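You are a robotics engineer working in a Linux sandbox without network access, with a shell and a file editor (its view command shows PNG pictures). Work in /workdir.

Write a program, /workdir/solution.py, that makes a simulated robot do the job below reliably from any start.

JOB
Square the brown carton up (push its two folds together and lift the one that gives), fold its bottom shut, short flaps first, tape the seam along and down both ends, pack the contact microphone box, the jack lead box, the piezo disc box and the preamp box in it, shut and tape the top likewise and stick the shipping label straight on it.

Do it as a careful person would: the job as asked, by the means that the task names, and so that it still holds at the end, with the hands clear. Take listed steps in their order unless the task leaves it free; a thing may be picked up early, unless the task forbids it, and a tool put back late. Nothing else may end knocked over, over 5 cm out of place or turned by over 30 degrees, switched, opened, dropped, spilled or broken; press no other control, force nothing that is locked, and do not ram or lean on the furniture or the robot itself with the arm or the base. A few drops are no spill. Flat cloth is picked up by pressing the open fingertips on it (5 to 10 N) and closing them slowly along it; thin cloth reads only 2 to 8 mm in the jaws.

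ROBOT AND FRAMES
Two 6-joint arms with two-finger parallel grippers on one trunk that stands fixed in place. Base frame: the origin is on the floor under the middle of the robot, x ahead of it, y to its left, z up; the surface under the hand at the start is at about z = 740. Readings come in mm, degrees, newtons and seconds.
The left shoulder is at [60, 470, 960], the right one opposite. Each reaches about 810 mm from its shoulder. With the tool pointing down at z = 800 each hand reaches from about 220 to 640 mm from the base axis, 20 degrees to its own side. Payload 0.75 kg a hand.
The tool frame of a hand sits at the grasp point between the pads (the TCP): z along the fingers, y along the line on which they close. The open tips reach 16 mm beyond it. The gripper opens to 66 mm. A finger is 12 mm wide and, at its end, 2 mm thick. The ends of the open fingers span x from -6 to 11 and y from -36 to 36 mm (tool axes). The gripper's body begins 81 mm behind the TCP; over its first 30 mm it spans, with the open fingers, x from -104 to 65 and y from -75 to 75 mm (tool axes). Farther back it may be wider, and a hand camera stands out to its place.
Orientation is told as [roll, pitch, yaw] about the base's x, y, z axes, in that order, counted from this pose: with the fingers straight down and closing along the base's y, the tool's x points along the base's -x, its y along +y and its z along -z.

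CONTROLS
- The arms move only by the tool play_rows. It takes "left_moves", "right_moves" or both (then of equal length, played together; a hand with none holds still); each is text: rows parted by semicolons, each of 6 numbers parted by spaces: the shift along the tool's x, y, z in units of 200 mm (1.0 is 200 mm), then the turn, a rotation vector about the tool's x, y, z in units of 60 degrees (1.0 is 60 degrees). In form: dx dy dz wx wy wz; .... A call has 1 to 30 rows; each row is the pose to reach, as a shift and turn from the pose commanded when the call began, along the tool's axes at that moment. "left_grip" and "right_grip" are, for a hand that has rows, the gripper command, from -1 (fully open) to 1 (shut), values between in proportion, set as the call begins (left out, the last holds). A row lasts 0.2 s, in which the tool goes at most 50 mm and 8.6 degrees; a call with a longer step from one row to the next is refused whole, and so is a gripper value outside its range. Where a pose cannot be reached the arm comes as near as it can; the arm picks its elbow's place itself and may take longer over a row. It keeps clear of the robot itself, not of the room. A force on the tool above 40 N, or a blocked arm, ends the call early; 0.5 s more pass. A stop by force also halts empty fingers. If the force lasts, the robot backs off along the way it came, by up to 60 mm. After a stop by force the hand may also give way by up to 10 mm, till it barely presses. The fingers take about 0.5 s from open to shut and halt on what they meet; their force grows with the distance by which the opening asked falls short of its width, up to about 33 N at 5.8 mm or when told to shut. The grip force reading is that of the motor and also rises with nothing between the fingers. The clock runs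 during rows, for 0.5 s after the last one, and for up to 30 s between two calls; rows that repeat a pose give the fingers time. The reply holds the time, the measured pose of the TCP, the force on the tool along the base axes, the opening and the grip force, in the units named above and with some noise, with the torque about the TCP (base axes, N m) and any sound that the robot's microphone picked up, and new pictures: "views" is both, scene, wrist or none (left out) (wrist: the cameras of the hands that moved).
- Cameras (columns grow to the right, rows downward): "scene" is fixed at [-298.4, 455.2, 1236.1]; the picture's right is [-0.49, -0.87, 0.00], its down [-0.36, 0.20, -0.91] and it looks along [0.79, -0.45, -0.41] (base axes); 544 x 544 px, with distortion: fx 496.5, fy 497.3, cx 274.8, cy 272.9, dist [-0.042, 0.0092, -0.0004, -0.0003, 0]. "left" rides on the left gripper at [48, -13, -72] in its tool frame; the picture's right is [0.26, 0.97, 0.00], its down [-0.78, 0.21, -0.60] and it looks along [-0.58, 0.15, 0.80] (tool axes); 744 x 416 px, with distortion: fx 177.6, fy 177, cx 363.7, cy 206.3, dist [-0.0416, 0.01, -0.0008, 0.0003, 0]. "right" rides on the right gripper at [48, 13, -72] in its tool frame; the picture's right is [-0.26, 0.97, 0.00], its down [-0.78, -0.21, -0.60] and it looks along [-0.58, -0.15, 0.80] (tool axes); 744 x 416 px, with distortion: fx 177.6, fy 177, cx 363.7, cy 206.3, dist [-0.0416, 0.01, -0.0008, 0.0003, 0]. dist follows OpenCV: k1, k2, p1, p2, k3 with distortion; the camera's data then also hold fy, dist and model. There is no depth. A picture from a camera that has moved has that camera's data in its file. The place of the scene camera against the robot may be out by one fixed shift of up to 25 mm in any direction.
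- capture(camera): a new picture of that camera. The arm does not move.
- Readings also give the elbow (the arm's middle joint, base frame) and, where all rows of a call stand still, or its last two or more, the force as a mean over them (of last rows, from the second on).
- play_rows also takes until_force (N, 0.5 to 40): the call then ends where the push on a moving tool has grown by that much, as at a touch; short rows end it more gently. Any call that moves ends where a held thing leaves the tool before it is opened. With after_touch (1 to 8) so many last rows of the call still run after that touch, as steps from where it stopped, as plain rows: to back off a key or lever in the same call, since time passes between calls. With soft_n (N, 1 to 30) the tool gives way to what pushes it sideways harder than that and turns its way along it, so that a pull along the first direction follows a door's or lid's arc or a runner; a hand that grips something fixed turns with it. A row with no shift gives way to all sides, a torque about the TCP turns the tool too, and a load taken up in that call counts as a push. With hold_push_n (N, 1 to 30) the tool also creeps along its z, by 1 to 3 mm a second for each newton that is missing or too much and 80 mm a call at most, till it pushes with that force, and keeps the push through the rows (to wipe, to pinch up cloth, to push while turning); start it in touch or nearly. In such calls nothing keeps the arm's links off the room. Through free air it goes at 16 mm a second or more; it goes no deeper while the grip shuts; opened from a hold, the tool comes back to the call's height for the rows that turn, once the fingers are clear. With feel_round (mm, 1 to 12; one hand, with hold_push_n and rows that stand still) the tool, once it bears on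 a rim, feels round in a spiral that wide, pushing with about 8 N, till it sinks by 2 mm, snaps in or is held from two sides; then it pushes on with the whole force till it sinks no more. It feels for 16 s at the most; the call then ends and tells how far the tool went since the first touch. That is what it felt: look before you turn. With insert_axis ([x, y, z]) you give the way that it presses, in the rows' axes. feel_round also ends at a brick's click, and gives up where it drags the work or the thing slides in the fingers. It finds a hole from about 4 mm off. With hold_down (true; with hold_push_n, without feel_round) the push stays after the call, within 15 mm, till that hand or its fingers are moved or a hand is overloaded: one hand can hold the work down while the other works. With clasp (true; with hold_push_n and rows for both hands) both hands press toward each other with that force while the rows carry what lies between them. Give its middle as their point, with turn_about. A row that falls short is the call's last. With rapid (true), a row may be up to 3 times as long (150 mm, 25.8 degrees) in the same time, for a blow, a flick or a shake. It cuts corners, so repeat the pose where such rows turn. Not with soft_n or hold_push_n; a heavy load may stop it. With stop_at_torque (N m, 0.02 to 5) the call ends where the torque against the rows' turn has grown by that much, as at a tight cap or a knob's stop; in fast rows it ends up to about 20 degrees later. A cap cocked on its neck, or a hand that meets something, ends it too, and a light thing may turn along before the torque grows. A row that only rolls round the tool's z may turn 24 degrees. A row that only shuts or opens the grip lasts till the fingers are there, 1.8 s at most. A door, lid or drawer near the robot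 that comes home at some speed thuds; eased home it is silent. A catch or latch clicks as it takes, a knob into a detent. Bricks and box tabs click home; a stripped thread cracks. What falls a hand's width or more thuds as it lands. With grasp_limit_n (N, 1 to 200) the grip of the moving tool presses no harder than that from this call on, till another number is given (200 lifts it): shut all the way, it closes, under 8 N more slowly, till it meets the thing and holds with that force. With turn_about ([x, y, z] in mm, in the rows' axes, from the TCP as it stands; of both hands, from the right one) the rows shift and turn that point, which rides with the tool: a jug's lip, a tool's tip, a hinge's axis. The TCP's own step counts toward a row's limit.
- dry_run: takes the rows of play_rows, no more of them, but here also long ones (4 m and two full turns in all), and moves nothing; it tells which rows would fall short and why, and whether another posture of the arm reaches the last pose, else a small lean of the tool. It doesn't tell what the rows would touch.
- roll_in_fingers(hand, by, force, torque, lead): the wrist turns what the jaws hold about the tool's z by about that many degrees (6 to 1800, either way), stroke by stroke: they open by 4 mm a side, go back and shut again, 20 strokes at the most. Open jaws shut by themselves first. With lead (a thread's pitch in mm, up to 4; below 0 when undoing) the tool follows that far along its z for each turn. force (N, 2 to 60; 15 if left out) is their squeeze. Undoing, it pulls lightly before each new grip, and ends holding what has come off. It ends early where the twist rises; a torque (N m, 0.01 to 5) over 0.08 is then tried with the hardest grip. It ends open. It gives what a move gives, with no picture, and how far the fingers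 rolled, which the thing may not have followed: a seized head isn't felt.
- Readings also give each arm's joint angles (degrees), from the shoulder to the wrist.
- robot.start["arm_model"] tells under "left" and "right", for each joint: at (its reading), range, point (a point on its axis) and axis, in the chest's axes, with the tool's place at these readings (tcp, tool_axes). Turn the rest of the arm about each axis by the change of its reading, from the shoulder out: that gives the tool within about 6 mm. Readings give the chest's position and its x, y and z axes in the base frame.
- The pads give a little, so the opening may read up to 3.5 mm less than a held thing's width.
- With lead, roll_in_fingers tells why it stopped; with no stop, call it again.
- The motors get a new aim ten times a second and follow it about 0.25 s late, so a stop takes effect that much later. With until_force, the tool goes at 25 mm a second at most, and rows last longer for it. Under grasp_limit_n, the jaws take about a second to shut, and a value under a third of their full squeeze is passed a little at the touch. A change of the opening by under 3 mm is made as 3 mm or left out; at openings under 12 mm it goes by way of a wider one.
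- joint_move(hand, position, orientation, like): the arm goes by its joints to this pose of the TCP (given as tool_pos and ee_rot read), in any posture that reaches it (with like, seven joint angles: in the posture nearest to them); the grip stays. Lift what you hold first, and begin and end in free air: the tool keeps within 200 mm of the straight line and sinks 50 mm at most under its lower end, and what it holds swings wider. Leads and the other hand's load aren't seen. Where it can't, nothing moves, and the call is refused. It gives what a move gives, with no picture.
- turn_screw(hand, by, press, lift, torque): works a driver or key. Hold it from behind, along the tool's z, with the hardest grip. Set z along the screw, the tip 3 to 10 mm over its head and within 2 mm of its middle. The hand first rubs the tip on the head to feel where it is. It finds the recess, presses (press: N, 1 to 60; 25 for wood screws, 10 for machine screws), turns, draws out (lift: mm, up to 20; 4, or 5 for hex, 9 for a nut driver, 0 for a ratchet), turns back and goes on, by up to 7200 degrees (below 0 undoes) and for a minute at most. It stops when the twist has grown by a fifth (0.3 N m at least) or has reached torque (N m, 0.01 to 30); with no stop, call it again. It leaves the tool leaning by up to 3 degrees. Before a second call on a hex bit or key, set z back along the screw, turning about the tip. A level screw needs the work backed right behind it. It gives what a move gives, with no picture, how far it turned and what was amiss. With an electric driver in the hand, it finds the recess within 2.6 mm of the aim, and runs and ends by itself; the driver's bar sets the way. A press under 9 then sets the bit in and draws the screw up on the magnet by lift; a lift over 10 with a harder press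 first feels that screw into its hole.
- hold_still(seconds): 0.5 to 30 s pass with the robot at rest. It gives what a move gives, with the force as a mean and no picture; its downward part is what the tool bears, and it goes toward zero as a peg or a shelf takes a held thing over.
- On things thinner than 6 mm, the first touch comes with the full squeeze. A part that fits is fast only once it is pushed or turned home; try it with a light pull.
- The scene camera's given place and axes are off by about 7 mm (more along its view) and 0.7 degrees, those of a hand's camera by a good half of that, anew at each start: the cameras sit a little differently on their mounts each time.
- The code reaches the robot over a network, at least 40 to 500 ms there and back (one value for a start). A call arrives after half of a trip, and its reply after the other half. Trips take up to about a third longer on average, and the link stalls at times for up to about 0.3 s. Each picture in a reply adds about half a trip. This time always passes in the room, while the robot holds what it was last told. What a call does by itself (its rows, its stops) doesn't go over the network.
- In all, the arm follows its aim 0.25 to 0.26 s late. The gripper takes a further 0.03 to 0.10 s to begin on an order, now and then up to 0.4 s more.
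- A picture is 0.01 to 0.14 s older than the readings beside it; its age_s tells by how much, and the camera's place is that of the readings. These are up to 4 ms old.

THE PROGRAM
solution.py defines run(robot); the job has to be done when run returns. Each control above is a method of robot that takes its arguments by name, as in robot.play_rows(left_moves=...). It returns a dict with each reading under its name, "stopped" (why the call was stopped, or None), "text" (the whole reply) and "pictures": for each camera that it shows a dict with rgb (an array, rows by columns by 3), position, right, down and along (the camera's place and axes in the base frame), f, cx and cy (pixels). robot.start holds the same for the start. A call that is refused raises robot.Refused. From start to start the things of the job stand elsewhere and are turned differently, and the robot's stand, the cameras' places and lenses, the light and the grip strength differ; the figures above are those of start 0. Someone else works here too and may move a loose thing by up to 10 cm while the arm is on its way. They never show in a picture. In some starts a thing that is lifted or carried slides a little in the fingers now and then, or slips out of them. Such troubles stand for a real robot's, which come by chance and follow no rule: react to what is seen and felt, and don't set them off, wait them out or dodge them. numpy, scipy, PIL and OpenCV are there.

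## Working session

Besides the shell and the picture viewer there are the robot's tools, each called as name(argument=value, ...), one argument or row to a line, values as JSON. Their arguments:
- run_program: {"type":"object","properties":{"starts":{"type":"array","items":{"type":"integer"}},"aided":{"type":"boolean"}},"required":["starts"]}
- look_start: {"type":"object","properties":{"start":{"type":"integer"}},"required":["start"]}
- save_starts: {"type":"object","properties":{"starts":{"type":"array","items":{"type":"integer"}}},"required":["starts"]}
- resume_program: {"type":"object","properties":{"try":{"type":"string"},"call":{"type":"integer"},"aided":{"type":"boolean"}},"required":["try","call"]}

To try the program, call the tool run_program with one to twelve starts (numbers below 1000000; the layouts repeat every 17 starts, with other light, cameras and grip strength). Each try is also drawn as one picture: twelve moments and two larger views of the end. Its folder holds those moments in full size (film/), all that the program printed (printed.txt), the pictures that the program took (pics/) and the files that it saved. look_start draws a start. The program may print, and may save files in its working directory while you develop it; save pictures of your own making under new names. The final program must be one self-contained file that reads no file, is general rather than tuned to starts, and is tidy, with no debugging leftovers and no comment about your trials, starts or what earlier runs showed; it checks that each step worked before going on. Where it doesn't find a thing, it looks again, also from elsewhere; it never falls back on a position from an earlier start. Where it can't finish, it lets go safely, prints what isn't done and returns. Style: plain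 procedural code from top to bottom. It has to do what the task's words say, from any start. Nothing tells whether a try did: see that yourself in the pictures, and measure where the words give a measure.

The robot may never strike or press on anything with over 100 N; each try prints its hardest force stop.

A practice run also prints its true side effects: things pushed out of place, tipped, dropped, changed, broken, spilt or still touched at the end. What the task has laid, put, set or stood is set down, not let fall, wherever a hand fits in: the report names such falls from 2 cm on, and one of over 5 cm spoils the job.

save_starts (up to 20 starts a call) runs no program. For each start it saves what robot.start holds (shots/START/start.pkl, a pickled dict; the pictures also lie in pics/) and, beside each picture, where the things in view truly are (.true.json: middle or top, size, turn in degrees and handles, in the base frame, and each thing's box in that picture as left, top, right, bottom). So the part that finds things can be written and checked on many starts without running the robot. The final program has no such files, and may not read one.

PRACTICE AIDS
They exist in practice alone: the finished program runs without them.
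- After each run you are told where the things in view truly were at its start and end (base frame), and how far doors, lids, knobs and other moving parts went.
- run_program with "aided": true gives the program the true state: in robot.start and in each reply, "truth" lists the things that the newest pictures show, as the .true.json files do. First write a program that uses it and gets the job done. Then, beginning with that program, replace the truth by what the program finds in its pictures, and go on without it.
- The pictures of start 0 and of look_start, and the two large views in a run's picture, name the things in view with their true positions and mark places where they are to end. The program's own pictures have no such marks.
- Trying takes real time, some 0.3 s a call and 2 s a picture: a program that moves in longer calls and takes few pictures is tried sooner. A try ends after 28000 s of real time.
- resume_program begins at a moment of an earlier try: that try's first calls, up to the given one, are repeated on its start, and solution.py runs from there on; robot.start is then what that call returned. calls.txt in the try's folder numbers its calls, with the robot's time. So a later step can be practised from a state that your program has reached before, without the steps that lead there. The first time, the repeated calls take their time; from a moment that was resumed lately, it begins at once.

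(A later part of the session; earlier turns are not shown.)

```bash
cd /workdir && cat src/5see.py src/6find.py
```

```text
# ---------------------------------------------------------------- seeing

HUES = {"carton": [(36, 16, 0.16)], "gun": [(0, 13, 0.3), (29, 10, 0.58)], "contact microphone box": [(148, 28, 0.2)],
        "jack lead box": [(212, 22, 0.27)], "piezo disc box": [(53, 11, 0.42)], "preamp box": [(357, 16, 0.2)]}
OPPONENTS = V((0.12, 0.2, 0.06), (1, -1, 0), (0.5, 0.5, -1))


def ramp(x, low, high):
    return np.clip((x - low) / (high - low), 0, 1)


def likeness(name, rgb):
    """From 0 to 1, how much each pixel of a picture has the thing's colour."""
    hue, saturation, value = np.moveaxis(cv2.cvtColor(rgb.astype(np.float32), cv2.COLOR_RGB2HSV), -1, 0)
    if name == "label":
        return ramp(value, 130, 200) * ramp(saturation, 0.25, 0.13)
    saturation = saturation * (1 + ramp(value, 225, 250))
    return ramp(value, 12, 35) * np.max([ramp(np.abs(wrap(hue - middle)), 1.4 * width, 0.8 * width)
                                         * ramp(saturation, 0.7 * least, 1.3 * least) for middle, width, least in HUES[name]], axis=0)


def eye(view):
    """The calibrated place and axes of the camera that took a view."""
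    c = view["camera"]
    p, R = fk(c, view["arms"][c][0] + S["offset"][c]) if c in HANDS else (ZERO, np.eye(3))
    place, axes = S["seat"][c]
    return p + R @ (place + S["mount"][c][:3]), R @ axes @ spin(S["mount"][c][3:])


def project(view, points):
    p, R = eye(view)
    local = (points - p) @ R
    x, y = np.moveaxis(np.clip(local[..., :2] / np.maximum(local[..., 2:], 1e-3), -3, 3), -1, 0)
    (k1, k2, p1, p2, k3), r2, K = view["dist"], x * x + y * y, view["lens"]
    gain = 1 + r2 * (k1 + r2 * (k2 + r2 * k3))
    return np.stack([K[0, 2] + K[0, 0] * (x * gain + 2 * p1 * x * y + p2 * (r2 + 2 * x * x)),
                     K[1, 2] + K[1, 1] * (y * gain + 2 * p2 * x * y + p1 * (r2 + 2 * y * y))], axis=-1)


def rays(view, pixels):
    flat = cv2.undistortPoints(pixels.reshape(-1, 1, 2).astype(float), view["lens"], view["dist"])[:, 0]
    ways = np.c_[flat, np.ones(len(flat))] @ eye(view)[1].T
    return ways / np.linalg.norm(ways, axis=1)[:, None]


def sample(image, pixels, outside=0):
    return cv2.remap(image, pixels.astype(np.float32), None, cv2.INTER_LINEAR, borderValue=outside)


def cast(origin, ways, solids):
    """How far each ray goes before it meets one of the solids."""
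    normals, offsets, firsts = solids
    slope = ways @ normals.T + 1e-12
    t = (offsets - normals @ origin) / slope
    enter = np.maximum.reduceat(np.where(slope < 0, t, -1e9), firsts, axis=1)
    leave = np.minimum.reduceat(np.where(slope > 0, t, 1e9), firsts, axis=1)
    return np.where((enter < leave) & (enter > 0), enter, 1e4).min(axis=1)


def mask(view):
    """Note how far each pixel of a view sees before the robot is in the way; gives the pixels that see the table."""
    size = view["rgb"].shape
    grid = np.mgrid[1.5:size[0]:4, 1.5:size[1]:4][::-1].transpose(1, 2, 0)
    origin, ways, body, parts = eye(view)[0], rays(view, grid), [], FIXTURES[1:]
    for h, (angles, width) in view["arms"].items():
        parts += finger_parts(fk(h, angles + S["offset"][h]), width)
        if h != view["camera"]:
            body += list(balls(h, angles + S["offset"][h], width)[2 * len(FINGER_BALLS):] - np.r_[origin, -5])
    body = np.array(body)
    along = ways @ body[:, :3].T
    meets = (along > 0) & (np.sum(body[:, :3] ** 2, axis=1) - along ** 2 < body[:, 3] ** 2)
    free = np.minimum(np.where(meets, along, 1e4).min(axis=1), cast(origin, ways, planes(parts)))
    view["free"] = cv2.resize(cv2.erode(free.reshape(grid.shape[:2]), np.ones((3, 3))), size[1::-1],
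                              interpolation=cv2.INTER_NEAREST).astype(np.float32)
    return grid.reshape(-1, 2)[cast(origin, ways, planes(FIXTURES[:1])) < free]


def snap(camera):
    """A picture, white-balanced on the grey mat, with what it takes to place its camera."""
    reply = S["robot"].capture(camera=camera)
    picture = reply["pictures"][camera]
    if camera not in S["seat"]:
        p, R = reading(camera) if camera in HANDS else (ZERO, np.eye(3))
        S["seat"][camera] = (R.T @ (picture["position"] - p),
                             R.T @ np.column_stack([picture["right"], picture["down"], picture["along"]]))
    view = dict(camera=camera, arms={h: (motors(h), opening(h)) for h in HANDS},
                rgb=np.array(picture["rgb"], np.float32), dist=np.array(picture.get("dist", np.zeros(5)), float),
                lens=V((picture["f"], 0, picture["cx"]), (0, picture.get("fy", picture["f"]), picture["cy"]), (0, 0, 1)))
    columns, rows = mask(view).astype(int).T
    colours = view["rgb"][rows, columns]
    grey = colours[(np.ptp(colours, axis=1) < 0.27 * colours.max(axis=1)) & (colours.max(axis=1) < 240)
                   & (colours.min(axis=1) > 70) & (colours[:, 2] > 0.87 * colours[:, 0])]
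    S["cast"].setdefault(camera, [np.ones((1, 3))]).append(grey / grey.mean(axis=1, keepdims=True))
    view["rgb"] /= np.median(np.vstack(S["cast"][camera][:12]), axis=0)
    keep_shot(camera, reply)  #dbg
    return view


def contour(name, view, alone=False):
    """The edge points of a thing that a view shows as the border of a coloured face.

    Gives their numbers, their pixels, the way out of the face, and whether the thing ends there.
    """
    parts, origin = parts_of(name, WORLD[name]), eye(view)[0]
    points = edge_points(parts)
    ways = np.vstack([shape["ways"] @ R.T for shape, p, R in parts])
    normals = np.vstack([shape["normals"][shape["faces"]] @ R.T for shape, p, R in parts])
    distance = np.linalg.norm(points - origin, axis=1)
    sight = (points - origin) / distance[:, None]
    shown = (np.sum(normals * sight[:, None], axis=2) < 0) & np.vstack([shape["broad"][shape["faces"]] for shape, p, R in parts])
    pixels = project(view, points)
    if alone:
        clear = cast(origin, sight, planes(parts)) > distance - 3
    else:
        clear = np.minimum(cast(origin, sight, obstacles(props=False)), sample(view["free"], pixels[None])[0]) > distance - 3
    ids = np.flatnonzero((shown.sum(axis=1) == 1) & clear)
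    if not len(ids):
        return ids, pixels[ids], pixels[ids], clear[ids]
    pixels, outward = pixels[ids], normals[ids, shown[ids, 0].astype(int)]
    out = (project(view, points[ids] + ways[ids]) - pixels) @ V((0, 1), (-1, 0))
    out *= (np.sign(np.sum(out * (project(view, points[ids] + outward) - pixels), axis=1)) / (np.linalg.norm(out, axis=1) + 1e-9))[:, None]
    inside, outside = (cast(origin, rays(view, pixels + k * out), planes(parts)) < distance[ids] + 400 for k in (-3, 4))
    return ids[inside], pixels[inside], out[inside], ~outside[inside]


def edges_near(name, view, pixels, out, scale, span=10):
    """Across each contour point: where colour edges lie (in steps of `scale` pixels) and how well they suit."""
    across = np.arange(-span - 3, span + 4) * scale
    image = cv2.GaussianBlur(view["rgb"], (0, 0), 0.5 * scale)
    lines = pixels[:, None] + across[:, None] * out[:, None]
    beside = (out @ V((0, 1), (-1, 0)))[:, None] * 1.5 * scale
    colours = sum(sample(image, lines + k * beside) for k in (-1, 0, 1)) / 3
    like, shades = likeness(name, colours), colours @ OPPONENTS.T
    step = np.linalg.norm(shades[:, 2:] - shades[:, :-2], axis=2)
    before, here, after = step[:, 1:-3], step[:, 2:-2], step[:, 3:-1]
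    inside, outside = np.maximum(like[:, :-6], like[:, 1:-5]), np.minimum(like[:, 5:-1], like[:, 6:])
    seen = sample(view["free"], lines) > 150
    suit = (here > before) * (here >= after) * here / (here + 15) * inside * (1 - 0.65 * outside) * seen[:, :-6] * seen[:, 6:]
    return np.arange(-span, span + 1) + np.clip(0.5 * (after - before) / (2 * here - after - before + 1e-6), -0.5, 0.5), suit


def refine(names, views, unknowns, scales):
    """Fit unknowns, each (holder, key, spread), so that the things' edges lie on those in the views."""
    spreads, total = V(*[spread for holder, key, spread in unknowns]), np.zeros(len(unknowns))
    for scale in scales:
        seen = [(name, view, *contour(name, view)[:3]) for name in names for view in views]
        seen = [entry for entry in seen if len(entry[2])]
        if not seen:
            return

        def across():
            points = {name: edge_points(parts_of(name, WORLD[name])) for name in names}
            return np.concatenate([np.sum((project(view, points[name][ids]) - pixels) * out, axis=1)
                                   for name, view, ids, pixels, out in seen]) / scale

        slopes = []
        for holder, key, spread in unknowns:
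            holder[key] += 0.01 * spread
            slopes.append(across() / 0.01)
            holder[key] -= 0.01 * spread
        J, change = np.transpose(slopes), np.zeros(len(unknowns))
        places, suit = map(np.vstack, zip(*[edges_near(name, view, pixels, out, scale) for name, view, ids, pixels, out in seen]))
        for width in (4.5, 3.5, 2.6, 2, 1.5, 1.2, 1.2):
            weights = suit * np.exp(-0.5 * ((places - (J @ change)[:, None]) / width) ** 2)
            weights /= (weights.sum(axis=1, keepdims=True) + 0.25) * 2 * width ** 2
            change = np.linalg.solve((J.T * weights.sum(axis=1)) @ J + np.eye(len(unknowns)),
                                     J.T @ np.sum(weights * places, axis=1) - total)
        total += change
        for (holder, key, spread), amount in zip(unknowns, change * spreads):
            holder[key] += amount


def matches(name, views, scale=1):
    """For each point of a thing's visible outline, whether it lies on a suitable edge."""
    found = []
    for view in views:
        ids, pixels, out, ends = contour(name, view)
        if ends.any():
            found += list(edges_near(name, view, pixels[ends], out[ends], scale, 2)[1].max(axis=1) > 0.15)
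    return np.array(found)


def support(name, views):
    found = matches(name, views)
    return found.sum() / (len(found) + 6)


def try_angles(flap, views):
    """Set a flap of the carton to the angle that suits the views, if that is clearly better than its present one."""
    c, scores = WORLD["carton"], {}
    for angle in (c[flap], *range(-70, 100, 8)):
        c[flap] = angle
        scores.setdefault(angle, np.sum(matches("carton", views, 2) - 0.7) + (0 if scores else 4))
    c[flap] = max(scores, key=scores.get)


def search(name, views, radius, turns):
    """The places (x, y, phi) round a thing's present one where its outline best parts its colour from the rest."""
    thing, step = WORLD[name], max(radius / 22, 5)
    shifts = np.mgrid[-radius:radius + 1:step, -radius:radius + 1:step, 0:1].reshape(3, -1).T
    maps = [cv2.GaussianBlur(np.where(view["free"] > 300, likeness(name, view["rgb"]), 0).astype(np.float32), (0, 0), 1.5)
            for view in views]
    first, found = thing["phi"], []
    for turn in turns:
        thing["phi"] = first + turn
        points, score = edge_points(parts_of(name, thing)), np.zeros(len(shifts))
        for view, like in zip(views, maps):
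            origin = eye(view)[0]
            ids, pixels, out, ends = contour(name, view, alone=True)
            if ends.any():
                pick = np.flatnonzero(ends)[::1 + ends.sum() // 60]
                moved = points[ids[pick]] + shifts[:, None]
                margin = out[pick] * (1.4 * step * view["lens"][0, 0] / np.linalg.norm(moved - origin, axis=2))[..., None]
                pixels = project(view, moved)
                seen = sample(view["free"], pixels + margin) > 300
                score += np.mean(seen * (sample(like, pixels - margin) - sample(like, pixels + margin)), axis=1)
        found += [(score[i], V(thing["x"], thing["y"], thing["phi"]) + shifts[i]) for i in np.argsort(-score)[:30]]
    thing["phi"], best = first, []
    for score, place in sorted(found, key=lambda entry: -entry[0]):
        if all(norm(place - other_place) > 25 for other_place in best):
            best.append(place)
    return best[:3]


# ---------------------------------------------------------------- finding things

LOOSE = dict(x=8, y=8, z=4, phi=10, roll=7, pitch=7)
FLAT = dict(x=8, y=8, z=1.5, phi=6)
LYING = dict(x=8, y=8, phi=4, theta=6)
UPRIGHT = dict(x=8, y=8, z=1, phi=5, theta=5, upper0=8, upper1=8, upper2=8, upper3=8)
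SHUT = dict(x=4, y=4, phi=2, theta=3, lower0=5, lower2=5)
NEARLY_SHUT = dict(SHUT, x=8, y=8, phi=4, upper0=6, upper2=6)
CALIBRATION_VIEWS = ((280, 0, 70, 0), (250, -50, 55, -40), (270, 55, 60, 70), (300, 25, 42, -80), (250, -30, 50, 110),
                     (270, 70, 50, 0), (280, -60, 60, 40), (210, 0, 62, -110), (330, 10, 38, 25))
COVERS = {"gun": V((80, 25, 0, 58), (140, -15, 0, 36), (180, -28, 0, 32), (-45, 0, 0, 20), (-92, 0, 0, 20)),
          "label": V((-30, 0, 0, 42), (30, 0, 0, 42))}
OTHER_VIEWS = ((300, 0, 70), (290, -60, 55), (290, 60, 55))


def middle_of(name):
    return np.mean([p for shape, p, R in parts_of(name, WORLD[name])], axis=0)


def unknowns_of(name, spreads):
    return [(WORLD[name], key, spread) for key, spread in spreads.items()]


def locate(name, views, spreads, radius=130):
    """Update a thing's pose from the views: near its last place, else within the radius. Tells whether it showed."""
    thing, last = WORLD[name], dict(WORLD[name])

    def attempt(x, y, phi):
        thing.update(last, x=x, y=y, phi=phi)
        refine([name], views, unknowns_of(name, spreads), (5, 3, 2, 1, 1)["base" not in thing:])
        angles = {key: thing[key] for key in spreads if key.startswith("upper")}
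        for flap in angles:
            try_angles(flap, views)
        if any(thing[flap] != angles[flap] for flap in angles):
            refine([name], views, unknowns_of(name, spreads), (3, 2, 1, 1))
        return support(name, views), dict(thing)

    tries = [attempt(last["x"], last["y"], last["phi"])]
    if tries[0][0] < 0.75 and radius:
        thing.update(last)
        turns = range(-90, 90, 15) if name in BOXES else range(-40, 41, 8)
        tries += [attempt(*place) for place in search(name, views, radius, turns)]
    share, best = max(tries, key=lambda entry: entry[0])
    thing.update(best)  #dbg
    report(name, views, share, len(tries))  #dbg
    thing.update(best if share > 0.55 else last)
    return share > 0.55


def look_for(name, spreads, hands=HANDS):
    """Go and look at a thing, from other sides too if need be. Tells whether it showed."""
    views = []
    for standpoint, radius in zip(OTHER_VIEWS, (130, 250, 250)):
        turn_to({h: (middle_of(name) + 30 * SIDE[h] * EY * (len(hands) - 1), *standpoint) for h in hands})
        views = views[-3:] + [snap(camera) for camera in (*hands, "scene")]
        if locate(name, views, spreads, radius):
            return True
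    return False


def find(name, spreads, hands=HANDS):
    if not look_for(name, spreads, hands):
        raise Failed("the %s is not to be seen" % name)
    return WORLD[name]


def reach_for(name, spreads, paths, width):
    """Swing to the start of paths that lead to a thing. Tells whether the thing is still in its place."""
    thing, last = WORLD[name], dict(WORLD[name])
    reach(paths, {h: width for h in paths})
    settle(paths)
    views = [snap(camera) for camera in (*paths, "scene")]
    if not locate(name, views, spreads):
        log("  unseen: support %.2f of %d" % (support(name, views), len(matches(name, views))))  #dbg
        return np.sum(matches(name, views) - 0.3) > -8
    if norm([thing[key] - last[key] for key in ("x", "y", "phi")]) > 9:
        log("  MOVED %s" % np.round([thing[key] - last[key] for key in ("x", "y", "phi")]))  #dbg
        return False
    thing.update(last)
    return True


def carry(h, name, grasp):
    """Note that a hand holds a thing, at the pose `grasp` in the tool's frame."""
    (p, R), cover = grasp, COVERS.get(name, V((0, 0, 0, 48)))
    S["grasp"][h], S["held"][h] = grasp, np.c_[p + cover[:, :3] @ R.T, cover[:, 3]]
    if name == "gun":
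        S["load"][h], S["contact"][h] = (3.5, p + R @ V(70, 16, 0)), p + R @ ROLLER


def empty(h):
    S["held"][h], S["load"][h], S["contact"][h] = np.zeros((0, 4)), (0.0, ZERO), 16 * EZ


def release(h, name, z):
    """Note that a thing has left a hand and lies below it, with its middle at the height z."""
    (p, R), (place, axes) = where(h), S["grasp"][h]
    WORLD[name] = dict(zip("xy", p + R @ place), z=z, phi=bearing(R @ axes[:, 0]), roll=0, pitch=0)
    empty(h)


def holds(h, width):
    return abs(opening(h) - width + 1) < 4


def bring(h, pose):
    """The tool pose that brings what the hand holds to a pose."""
    p, R = S["grasp"][h]
    return pose[0] - pose[1] @ R.T @ p, pose[1] @ R.T


def look_in_hand(h, name, spreads, cameras):
    """Measure how a thing sits in the hand. Tells whether it showed."""
    (p, R), (place, axes) = where(h), S["grasp"][h]
    WORLD[name] = dict(base=(p + R @ place, R @ axes), x=0, y=0, z=0, phi=0, roll=0, pitch=0)
    empty(h)
    shown = locate(name, [snap(camera) for camera in cameras], spreads, 0)
    place, axes = pose_of(WORLD.pop(name))
    carry(h, name, (R.T @ (place - p), R.T @ axes))
    return shown


def calibrate():
    """Find the flat carton, and from many looks at it the joints' offsets and the cameras' mounts."""
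    S["props"] = [(block(600, 1400, 160), V(500, 0, TABLE), np.eye(3))]
    WORLD["carton"] = dict(x=450, y=0, z=0, phi=90, theta=2, tilt=0, **flaps("upper", 0, 0, 0, 0), **flaps("lower", 0, 0, 0, 0))
    swing({h: parked(h) for h in HANDS}, {h: 66 for h in HANDS})
    unknowns = unknowns_of("carton", dict(x=15, y=15, phi=5))
    unknowns += [(S["offset"][h], i, spread) for h in HANDS for i, spread in enumerate((1, 0.5, 0.5, 3, 2, 3))]
    unknowns += [(S["mount"][c], i, spread) for c in S["mount"]
                 for i, spread in enumerate(np.repeat((4, 0.3) if c in HANDS else (12, 0.7), 3))]
    for attempt in range(3):
        views = [snap("scene")]
        if not locate("carton", views, dict(x=15, y=15, phi=5), 220):
            find("carton", dict(x=15, y=15, phi=5))
        target = middle_of("carton")
        S["props"][1:] = [(LEAFLET, level(target, TABLE), np.eye(3))]
        for i in range(len(CALIBRATION_VIEWS)):
            turn_to({h: (target + 70 * SIDE[h] * EY, *CALIBRATION_VIEWS[i - 3 * (h == "left")]) for h in HANDS[::(-1) ** i]})
            views += [snap(h) for h in HANDS]
        for scales in ((6, 4, 3, 2), (1, 1, 1)):
            refine(["carton"], views, unknowns, scales)
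            for view in views:
                mask(view)
        for h in HANDS:
            resync(h)
        if np.percentile([support("carton", [view]) for view in views], 15) > 0.6:
            return
        for values in (*S["offset"].values(), *S["mount"].values()):
            values[:] = 0
    raise Failed("the cameras do not agree on the carton")


def survey():
    """Find the boxes on the carton's left, and the tape gun and the label on its right."""
    target, views = middle_of("carton"), []
    for standpoint in OTHER_VIEWS:
        turn_to({"left": (target + 330 * EY, *standpoint), "right": (target - 360 * EY + 30 * EZ, *standpoint)})
        views += [snap(h) for h in HANDS]
    views.append(snap("scene"))
    S["props"] = S["props"][1:]
    guesses = [(name, 310, TABLE + 6 + size[2] / 2, LOOSE) for name, size in BOXES.items()]
    for name, aside, z, spreads in guesses + [("gun", -290, TABLE + 29, FLAT), ("label", -430, TABLE + 75, FLAT)]:
        WORLD[name] = dict(x=target[0], y=target[1] + aside, z=z, phi=0, roll=0, pitch=0)
        if not locate(name, views, spreads, 230):
            find(name, spreads, HANDS[aside < 0:][:1])
    label = WORLD["label"]
    S["props"].append((block(118, 120, 148), level(middle_of("label"), TABLE) + 26 * heading(label["phi"]), about_z(label["phi"])))
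```

```bash
cd /workdir && cat src/7carton.py src/8tape.py
```

```text
# ---------------------------------------------------------------- squaring and folding the carton

BENCH = (385.0, -25.0)
PLACE = (383.0, -30.0, 137.0)


def glide(poses, keys, n=6, pushes=None, **options):
    """Move the hands through poses(*key) along the keys; pushes(*key) gives the forces wanted at each key."""
    paths = [poses(*key) for key in between(keys, n)]
    forces = [pushes(*key) for key in between(keys, n)] if pushes else None
    return play({h: [entry[h] for entry in paths] for h in paths[0]}, push=forces, **options)


def withdraw(hands, by):
    """Let go of any push and move the hands away, and toward their shoulders where the reach demands it."""
    goals = {}
    for h in hands:
        resync(h)
        home = unit(level(shoulder(h) - aim(h)[0]))
        choices = [shifted(aim(h), by + back * home) for back in (0, 10, 25, 50)]
        goals[h] = next((goal for goal in choices if follow(h, line(aim(h), goal, evenly(8)), S["q"][h])), aim(h))
    go(goals, 15)


def paths_of(poses, keys):
    return {h: [poses(*key)[h] for key in keys] for h in poses(*keys[0])}


def headroom(paths, width, *but):
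    """How far the hands, without their fingers, keep from the room and the things along the paths; -99 if out of reach."""
    plans, solids = {h: trace(h, path) for h, path in paths.items()}, planes(FIXTURES + things_about(*but))
    if not all(plans.values()):
        return -99
    return min(gaps(balls(h, q, width)[2 * len(FINGER_BALLS):], solids).min() for h, plan in plans.items() for q in plan)


def things_about(*but):
    return S["props"] + [part for name in WORLD if name not in but for part in parts_of(name, WORLD[name])]


def spread_tube(force):
    """Push the two folds together, lift the right one and, if it gives, swing it well up so that the tube stays open."""
    c = WORLD["carton"]
    u, w, flat = heading(c["phi"]), heading(c["phi"] - 90), c["theta"]
    corner = V(c["x"], c["y"], TABLE) - (LONG - SHORT * cosd(flat)) / 2 * u
    edges = {"left": V(-1.5, 0, 16), "right": V(-5.5, 0, 4)}

    def poses(lane, theta, gap, lift, lean_left, lean_right, *forces):
        left = frame(-u * sind(lean_left) - EZ * cosd(lean_left), u)
        right = frame(u * sind(lean_right) - EZ * cosd(lean_right), -u)
        foot = corner + lane * w + lift * EZ
        return {"left": (foot + (LONG + gap) * u + 10 * sind(lean_left) * EZ - left @ edges["left"], left),
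                "right": (foot - (SHORT * cosd(theta) + gap) * u + (7 + SHORT * sind(theta)) * EZ - right @ edges["right"], right)}

    def pushes(*key):
        return {"left": -key[-2] * u - key[-1] * EZ, "right": key[-2] * u}

    def room(lane):
        hands = poses(lane, flat, 5, 0, 25, -2)
        return min(distance_between(finger_parts(pose, 0), things_about("carton")) for pose in hands.values())

    def span():
        return norm(np.subtract(*[where(h)[0] + where(h)[1] @ edges[h] for h in HANDS]))

    lane = max(range(-36, 37, 6), key=lambda lane: min(room(lane), 10) - abs(lane) / 20)
    log("lane %d room %.0f" % (lane, room(lane)))  #dbg
    down, push, lift, swing_up, back = ([(lane, *key) for key in keys] for keys in (
        [(flat, 5, 70, 25, -2, 0, 0), (flat, 5, 14, 25, -2, 0, 0)],
        [(flat, 5, 0, 25, -2, 0, 2), (flat, 0, 0, 25, -2, 4, 4), (flat, 0, 0, 25, -2, force, 5)],
        [(flat + 4, 0, 0, 25, -2, force, 5), (flat + 10, 0, 0, 25, -2, force, 5), (flat + 24, 0, 0, 25, -2, 0.6 * force, 4)],
        [(48, 0, 0, 27, 3, 5, 3), (66, 0, 0, 30, 8, 2, 2), (44, 0, 0, 27, 3, 0, 0), (22, 0, 0, 25, -2, 0, 0), (22, 6, 10, 25, -2, 0, 0)],
        [(flat, 0, 0, 25, -2, 5, 2), (flat, 3, 0, 25, -2, 0, 0)]))
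    if not reach_for("carton", LYING, paths_of(poses, down + push + lift + swing_up), 0):
        return
    glide(poses, down, 5)
    settle(HANDS)
    if glide(poses, down[-1:] + push, 4, pushes) and span() > LONG + SHORT - 8:
        before = span()
        show("pushed %.1f" % before)  #dbg
        if glide(poses, push[-1:] + lift, 5, pushes):
            show("lifted %.1f" % span())  #dbg
            gave = 4 < before - span() < 30
            glide(poses, lift[-1:] + (swing_up if gave else back), 6, pushes)
            if gave:
                c.update(zip("xy", corner + (LONG - SHORT * cosd(20)) / 2 * u), theta=20)
    withdraw(HANDS, 70 * EZ)


def stand_up():
    """Pinch the upper layer's near flap and swing the tube upright about its far end."""
    c = WORLD["carton"]
    start, height = V(c["x"], c["y"], TABLE) + (DEEP / 2 + FLAP) * heading(c["phi"] - 90), 5 + SHORT * sind(c["theta"])
    end = V(BENCH[0] - 25, np.clip(c["y"], -62, BENCH[1]), TABLE)

    def poses(tilt, lift, back):
        share = (tilt / 90) ** 2
        R = about_z((c["phi"] - 90) * (1 - share))
        flap = R @ about_y(45 + tilt / 2)
        hinge = start + (end - start) * share + lift * EZ + R @ about_y(tilt) @ V(-DEEP - FLAP, 0, height)
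        return {"right": (hinge - (FLAP - 8) * flap[:, 0] - back * R[:, 0], frame(flap @ heading(50), flap @ heading(-40)))}

    path = [(0, 10, 20), (0, -38, 20), (0, -38, 0), (0, 0, 0), (20, 6, 0), (45, 10, 0), (70, 14, 0), (90, 14, 0), (90, -2, 0)]
    log("room %.0f" % headroom(paths_of(poses, path), 62, "carton"))  #dbg
    swing({"left": parked("left")})
    if not reach_for("carton", LYING, paths_of(poses, path), 62):
        return
    if glide(poses, path[:3], 5):
        show("in")  #dbg
        glide(poses, path[2:4], 3, grips={"right": 0})
        stay(["right"])
        show("shut")  #dbg
        if opening("right") > 1 and glide(poses, path[3:], 6):
            show("stood")  #dbg
            c.update(x=end[0] + CARD + SHORT / 2 * sind(c["theta"]), y=end[1], z=TABLE + FLAP + DEEP / 2, phi=90, tilt=90)
    grip(["right"], 40)
    withdraw(["right"], -55 * aim("right")[1][:, 2])


def twist_square(beyond):
    """Hold both short flaps, turn them past square against the creases' spring, and back."""
    c = WORLD["carton"]

    def poses(x, y, phi, theta, lift):
        out = heading(phi + theta - 90)
        return {h: (V(x, y, c["z"] + DEEP / 2 + FLAP - 12 + lift) + SIDE[h] * (104 * heading(phi) + 1.5 * out),
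                    frame(-EZ, heading(phi + theta))) for h in HANDS}

    now, (x, y) = (c["x"], c["y"], c["phi"], c["theta"]), BENCH
    keys = [(*now, 36), (*now, 22), (*now, 0), (*now, 10), (x, y, 90, (c["theta"] + 90) / 2, 10), (x, y, 92, 90, 10), (x, y, 95, beyond, 10),
            (x, y, 100, 88, 10), (x, y, 100, 88, -2), (x, y, 100, 88, 40)]
    if not reach_for("carton", UPRIGHT, paths_of(poses, keys), 32):
        return
    glide(poses, keys[:3], 4)
    grip(HANDS, 0)
    show("pinched")  #dbg
    if min(map(opening, HANDS)) > 1:
        glide(poses, keys[2:7], 8)
        show("twisted")  #dbg
        glide(poses, keys[6:9], 8)
        c.update(x=x, y=y, phi=100, theta=88)
    grip(HANDS, 40)
    go({h: shifted(aim(h), 40 * EZ) for h in HANDS}, 12)


def crease_short_flaps(place, gap):
    """Fold both short flaps in and pinch their creases, so that they stay down; carry the carton to (x, y, phi) by them."""
    c = WORLD["carton"]

    def poses(x, y, phi, lift, left, right, radius, width, lean):
        hands, ahead = {}, heading(phi - 90) * max(radius - 44, 0) / 150
        for h, angle in zip(HANDS, (left, right)):
            out = SIDE[h] * heading(phi)
            hinge = V(x, y, c["z"] + DEEP / 2 - 4 + lift) + LONG / 2 * out
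            up, side = EZ * cosd(lean) + out * sind(lean), out * cosd(lean) - EZ * sind(lean)
            hands[h] = tip(on_flap(hinge, out, angle, radius, 4) + width / 2 * side, frame(ahead - up, heading(phi + 90)))
        return hands

    now, rest = (c["x"], c["y"], c["phi"], 0), np.minimum(V(c["upper1"], c["upper3"]) - 12, 60)
    pinch, there = (156, 156, 33, gap, 22), (*place, 0)
    keys = [(*now, *rest, 100, 66, 25), (*now, *rest, 58, 66, 25), (*now, *(rest + 90) / 2, 52, 66, 25), (*now, 90, 90, 46, 66, 25),
            (*now, 120, 120, 40, 66, 25), (*now, *pinch), (*now[:3], 6, *pinch), (*place, 6, *pinch), (*there, *pinch),
            (*there, 110, 110, 42, 66, 25), (*there, 60, 60, 55, 66, 25), (*there, 45, 45, 85, 66, 25)]
    log("room %.0f" % headroom(paths_of(poses, keys), 66, "carton"))  #dbg
    if not reach_for("carton", UPRIGHT, paths_of(poses, keys), 66):
        return
    glide(poses, keys[:6], 5)
    grip(HANDS, gap, 4)
    show("creased")  #dbg
    glide(poses, keys[5:9], 7)
    grip(HANDS, 66, 2)
    glide(poses, keys[8:], 4)
    c.update(zip(("x", "y", "phi"), place), upper1=95, upper3=95)


def on_flap(hinge, out, angle, radius, above):
    return hinge + radius * (EZ * cosd(angle) - out * sind(angle)) + above * (out * cosd(angle) + EZ * sind(angle))


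def carton_top():
    """The middle of the carton's top, the way to its left end and the way to its back."""
    c = WORLD["carton"]
    return V(c["x"], c["y"], c["z"] + DEEP / 2), heading(c["phi"]), heading(c["phi"] - 90)


def shut_long_flaps():
    """Fold the front flap with the right hand and the back flap with the left, which then holds both down.

    The left hand first braces the back flap low down, with about the force that a flap takes. Tells whether they are shut.
    """
    top, u, v = carton_top()
    force = 5 if abs(WORLD["carton"]["upper2"]) < 18 else 2.5
    right, left = frame(v * sind(42) - EZ * cosd(42), u) @ about_y(17), frame(-EZ * cosd(40) - u * sind(40), u)

    def poses(back, back_radius, front, front_radius, *forces):
        hinge = top + (SHORT + CARD) / 2 * v
        behind = on_flap(hinge, v, back, back_radius, 2) if back > 0 else on_flap(hinge, v, back, FLAP, 2) + (back_radius - FLAP) * EZ
        return {"left": tip(behind + max(back, 0) / 3.6 * u - 33 * v + 3.5 * EZ, left),
                "right": tip(on_flap(top - (SHORT + CARD) / 2 * v, -v, front, front_radius, 4) - max(front, 0) / 5 * u
                             - 33 * (v * cosd(42) + EZ * sind(42)), right)}

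    def pushes(*key):
        return {"left": -key[4] * v - key[5] * EZ, "right": key[4] * v - key[6] * EZ}

    back, front = (min(WORLD["carton"][flap], 0) - 8 for flap in ("upper0", "upper2"))
    low, first = 40 - back / 7, min(-max(back, front) / 14, 2.5)
    keys = [(back, 110, front, 115, 0, 0, 0), (back, low, front, 57, 0, 0, 0), (back * 0.6, low, front * 0.6, 57, first, 0, 0),
            (back * 0.3, 42, front * 0.3, 57, first, 0, 0), (0, 41, 0, 57, first, 0, 0),
            (2, 40, 14, 57, force, 0, 0), (2, 40, 28, 58, force, 0, 2), (2, 40, 45, 56, 0.8 * force, 0, 4),
            (2, 40, 68, 50, 0.35 * force, 0, 5), (0, 40, 90, 45, 0.35 * force, 0, 8), (0, 57, 90, 45, 1, 0, 8),
            (14, 58, 90, 45, force + 1, 0, 8), (28, 59, 90, 45, force + 1, 2, 8), (45, 56, 90, 45, 0.8 * force, 4, 8),
            (68, 50, 90, 45, 2, 7, 8), (90, 44, 90, 45, 0, 10, 8), (90, 44, 90, 45, 0, 16, 0)]
    log("room %.0f" % headroom(paths_of(poses, keys), 66, "carton"))  #dbg
    if not reach_for("carton", UPRIGHT, paths_of(poses, keys), 66):
        return False
    glide(poses, keys[:2], 6)
    for last, key in zip(keys[1:], keys[2:]):
        if not (glide(poses, [last, key], 4, pushes) and catch_up(v)):
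            withdraw(["left"], 30 * v + 65 * EZ)
            withdraw(["right"], 70 * (EZ - v))
            return False
        log("   %s lag %s" % (np.round(key[:4]), [np.round(lag(h) @ np.c_[u, v, EZ]).astype(int).tolist() for h in HANDS]) + " " + true_carton({t["name"]: t for t in S["robot"].capture(camera="scene").get("truth") or []}) if S.get("draw") else "")  #dbg
    go({"right": shifted(aim("right"), 70 * (EZ - v))}, 15)
    show("long")  #dbg
    c = WORLD["carton"]
    c.update(flaps("upper", 90, 92, 90, 92), theta=90)
    if locate("carton", [snap("right"), snap("scene")], SHUT, 0) and abs(lag("left")[2]) < 8:
        return True
    withdraw(["left"], 50 * EZ + 40 * v)
    return False


def hold_down(pose, force):
    """Set the left fingertips down at the pose and press."""
    path = line(aim("left"), pose, evenly(5)) + [pose] * 3
    play({"left": path}, push=[{"left": -force * share * EZ} for share in (0, 0, 0, 0, 0.15, 0.5, 0.85, 1)])
    correct("left", EZ)


def hold_long_flaps():
    """Hold long flaps that are already shut. Tells whether the carton was in its place."""
    top, u, v = carton_top()
    pose = tip(top + 25 * u + 5 * EZ, frame(-EZ * cosd(40) - u * sind(40), u))
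    if not reach_for("carton", SHUT, {"left": [shifted(pose, 40 * EZ), pose]}, 66):
        return False
    hold_down(pose, 16)
    return True


def catch_up(way):
    """Push harder, or less hard, till both hands have got as far along the way as they were aimed. Tells whether they do."""
    for _ in range(5):
        late = [h for h in HANDS if abs(lag(h) @ way) > 5]
        if not late:
            return True
        log("     late %s" % [(h[0], round(lag(h) @ way)) for h in late])  #dbg
        for h in late:
            correct(h, EZ)
        if not stay(HANDS, 2):
            return False
    return max(abs(lag(h) @ way) for h in HANDS) < 9
# ---------------------------------------------------------------- taping

GUN_IN_HAND = dict(x=5, y=1, z=3, phi=1.5, roll=1.5, pitch=4)
TAIL = 50


def take_gun():
    """Grip the gun's handle next to the roll and lift it. Tells whether it is in the jaws."""
    p, R = pose_of(find("gun", FLAT, ["right"]))
    grasp = (p - 2 * EZ, R @ frame(V(sind(32), 0, -cosd(32)), EX))
    if not reach_for("gun", FLAT, {"right": [shifted(grasp, 65 * EZ), grasp, shifted(grasp, 200 * EZ)]}, 54):
        return False
    if go({"right": grasp}, 14):
        grip(["right"], 0, 4)
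    show("gun", ["right"])  #dbg
    if not holds("right", 22):
        grip(["right"], 54)
        withdraw(["right"], 80 * EZ)
        return False
    S.setdefault("rest", (p, R))
    hanging = frame(V(sind(36.5), 0, -cosd(36.5)), EX).T
    del WORLD["gun"]
    carry("right", "gun", (hanging @ V(0, 0, 2), hanging))
    go({"right": shifted(grasp, 120 * EZ)}, 12)
    return True


def return_gun():
    """Lay the gun down where it lay."""
    down = bring("right", S["rest"])
    reach({"right": [shifted(down, 90 * EZ), down]})
    go({"right": shifted(down, 20 * EZ)}, 14)
    settle(["right"])
    go({"right": shifted(down, -2 * EZ)}, 5)
    show("gun down", ["right"])  #dbg
    release("right", "gun", S.pop("rest")[0][2])
    grip(["right"], 54)
    go({"right": shifted(down, 80 * EZ)}, 14)


def tape_seam(press):
    """Roll the tape up the right end, along the seam and down the left end, and cut it there. The left hand holds the carton.

    Tells whether the tape was heard to run off in one piece.
    """
    top, u, v = carton_top()
    wall, lid = LONG / 2 + CARD + 12, CARD / 2 + 12

    def poses(along, height, lean, *forces):
        top, u, v = carton_top()
        R = frame(-v, -EZ * cosd(lean) - u * sind(lean))
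        return {"left": aim("left"), "right": bring("right", (top + along * u + height * EZ - R @ ROLLER, R))}

    def pushes(along, height, lean, forward, down):
        return {"left": -(12 + press + min(abs(forward), 4) - down / 2) * EZ, "right": forward * u - down * EZ}

    def roll(keys, normal=None, n=5):
        for key in keys:
            glide(poses, [course[-1], key], n, pushes)
            course.append(key)
            true_roller("%4.0f %3.0f %3.0f" % key[:3], *carton_top()[:2])  #dbg
            if norm(lag("right")) > 40 or not holds("right", 22):
                raise Failed("the tape gun is held up")
            if normal is not None:
                correct("right", normal)
            if norm(lag("left")[:2]) > 4:
                correct("left", EZ)

    course = [(-wall - 35, 30, -25, 0, 0)]
    go({"right": shifted(aim("right"), 80 * EZ)})
    reach({"right": paths_of(poses, course + [(-wall - 20, -TAIL, -40), (-wall, lid, -20), (0, lid, -12), (wall, lid, 45), (wall, -TAIL, 62), (wall, -TAIL, 30)])["right"]})
    settle(["right"])
    look_in_hand("right", "gun", GUN_IN_HAND, ("right", "scene"))
    log("grasp %s %s" % (S["grasp"]["right"][0].round(1), S["contact"]["right"].round(1)))  #dbg
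    look_at_seam()
    roll([(-wall - 22, -TAIL, -40, 0, 0)], ZERO, 9)
    roll([(-wall - 10, -TAIL, -40, 0, 0)], ZERO, 3)
    roll([(-wall, -TAIL, -40, press, 0)], u)
    felt = touch_point("right")
    roll([(-wall, -32, -38, press, -2)], u)
    S["heard"] = ""
    roll([(-wall, -12, -30, press, -2), (-wall, -6, -26, 4, -2)], u)
    for more in range(0, 20, 2):
        roll([(-wall + 4 + 1.5 * more, lid - 5 + 0.5 * more, -21, 2, -1)], n=3 if more else 5)
        if (touch_point("right") - felt) @ u > 18:
            break
    else:
        raise Failed("the tape gun does not get over the carton's edge")
    roll([(max(course[-1][0] + 8, -98), lid, -20, 1.5, 3)], n=3)
    roll([(-80, lid, -18, 1, press), (-55, lid, -16, 1, press + 1), (-30, lid, -15, 1, press + 1)], EZ)
    hold_from_behind(top, u, v)
    look_at_seam()
    roll([(5, lid, -12, 1, press + 1), (40, lid, -5, 1, press + 2), (70, lid, 12, 1, press + 1)], EZ, 7)
    look_at_seam()
    roll([(92, lid, 28, 0, press - 1)], EZ, 7)
    roll([(wall - 12, lid - 1, 40, -1, 3), (wall - 2, lid - 10, 48, -2, 1)], n=4)
    look_at_seam()
    roll([(wall, -10, 55, -press, 0)], u)
    whole = S["heard"].count("rip") > 5 and "snap" not in S["heard"]
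    roll([(wall, -30, 59, -press, 2), (wall, -TAIL, 59, -press, 2)], u)
    S["heard"] = ""
    for lean in (50, 42, 35, 28):
        if "snap" not in S["heard"]:
            roll([(wall + max(40 - lean, 0) / 2.2, -TAIL, lean, -press / 2, 0)], u, 4)
    roll([(wall + 30, -TAIL + 10, min(course[-1][2], 35), 0, 0), (wall + 30, lid + 25, 15, 0, 0)], ZERO, 7)
    return whole


def look_at_seam():
    locate("carton", [snap("scene")], SHUT, 0)


def hold_from_behind(top, u, v):
    """Move the left hand from the seam to the back flap, where it keeps the carton from sliding."""
    back = about_z(17) @ v
    side = tip(top + 15 * u + 52 * v + 4 * EZ, frame(-back * sind(52) - EZ * cosd(52), back))
    now = aim("left")
    S["push"]["left"] = ZERO
    go({"left": shifted(now, 20 * u + 25 * EZ)}, 8)
    go({"left": shifted(now, 60 * u + 50 * v + 45 * EZ)}, 18)
    go({"left": shifted(side, 25 * EZ + 10 * v)}, 18)
    settle(["left"])
    hold_down(side, 14)
    show("behind", ["left"])  #dbg




def tails_show():
    """Whether the tape runs down both ends: there the middle of the wall is of a stronger colour than its sides."""
    top, u, v = carton_top()
    ends = {h: top + SIDE[h] * (LONG / 2 + CARD) * u for h in HANDS}
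    turn_to({"right": (ends["right"] - 40 * EZ, 200, 75, 35), "left": (ends["left"] - 40 * EZ, 200, 0, 40)})
    views = {h: snap(h) for h in HANDS}
    locate("carton", [*views.values(), snap("scene")], SHUT)
    top, u, v = carton_top()
    across, down = np.meshgrid(np.arange(-52, 53, 2), np.arange(12, 32, 2))
    gains = []
    for h, view in views.items():
        wall = top + SIDE[h] * (LONG / 2 + CARD) * u + across[..., None] * v - down[..., None] * EZ
        red, green, blue = np.moveaxis(sample(view["rgb"], project(view, wall)), -1, 0)
        strength = (red - blue) / (red + blue + 1)
        gains.append(np.median(strength[np.abs(across) < 14]) - np.median(strength[np.abs(across) > 34]))
    log("  tails %s" % np.round(gains, 2)); ends_draw(views)  #dbg
    return min(gains) > 0.045
```

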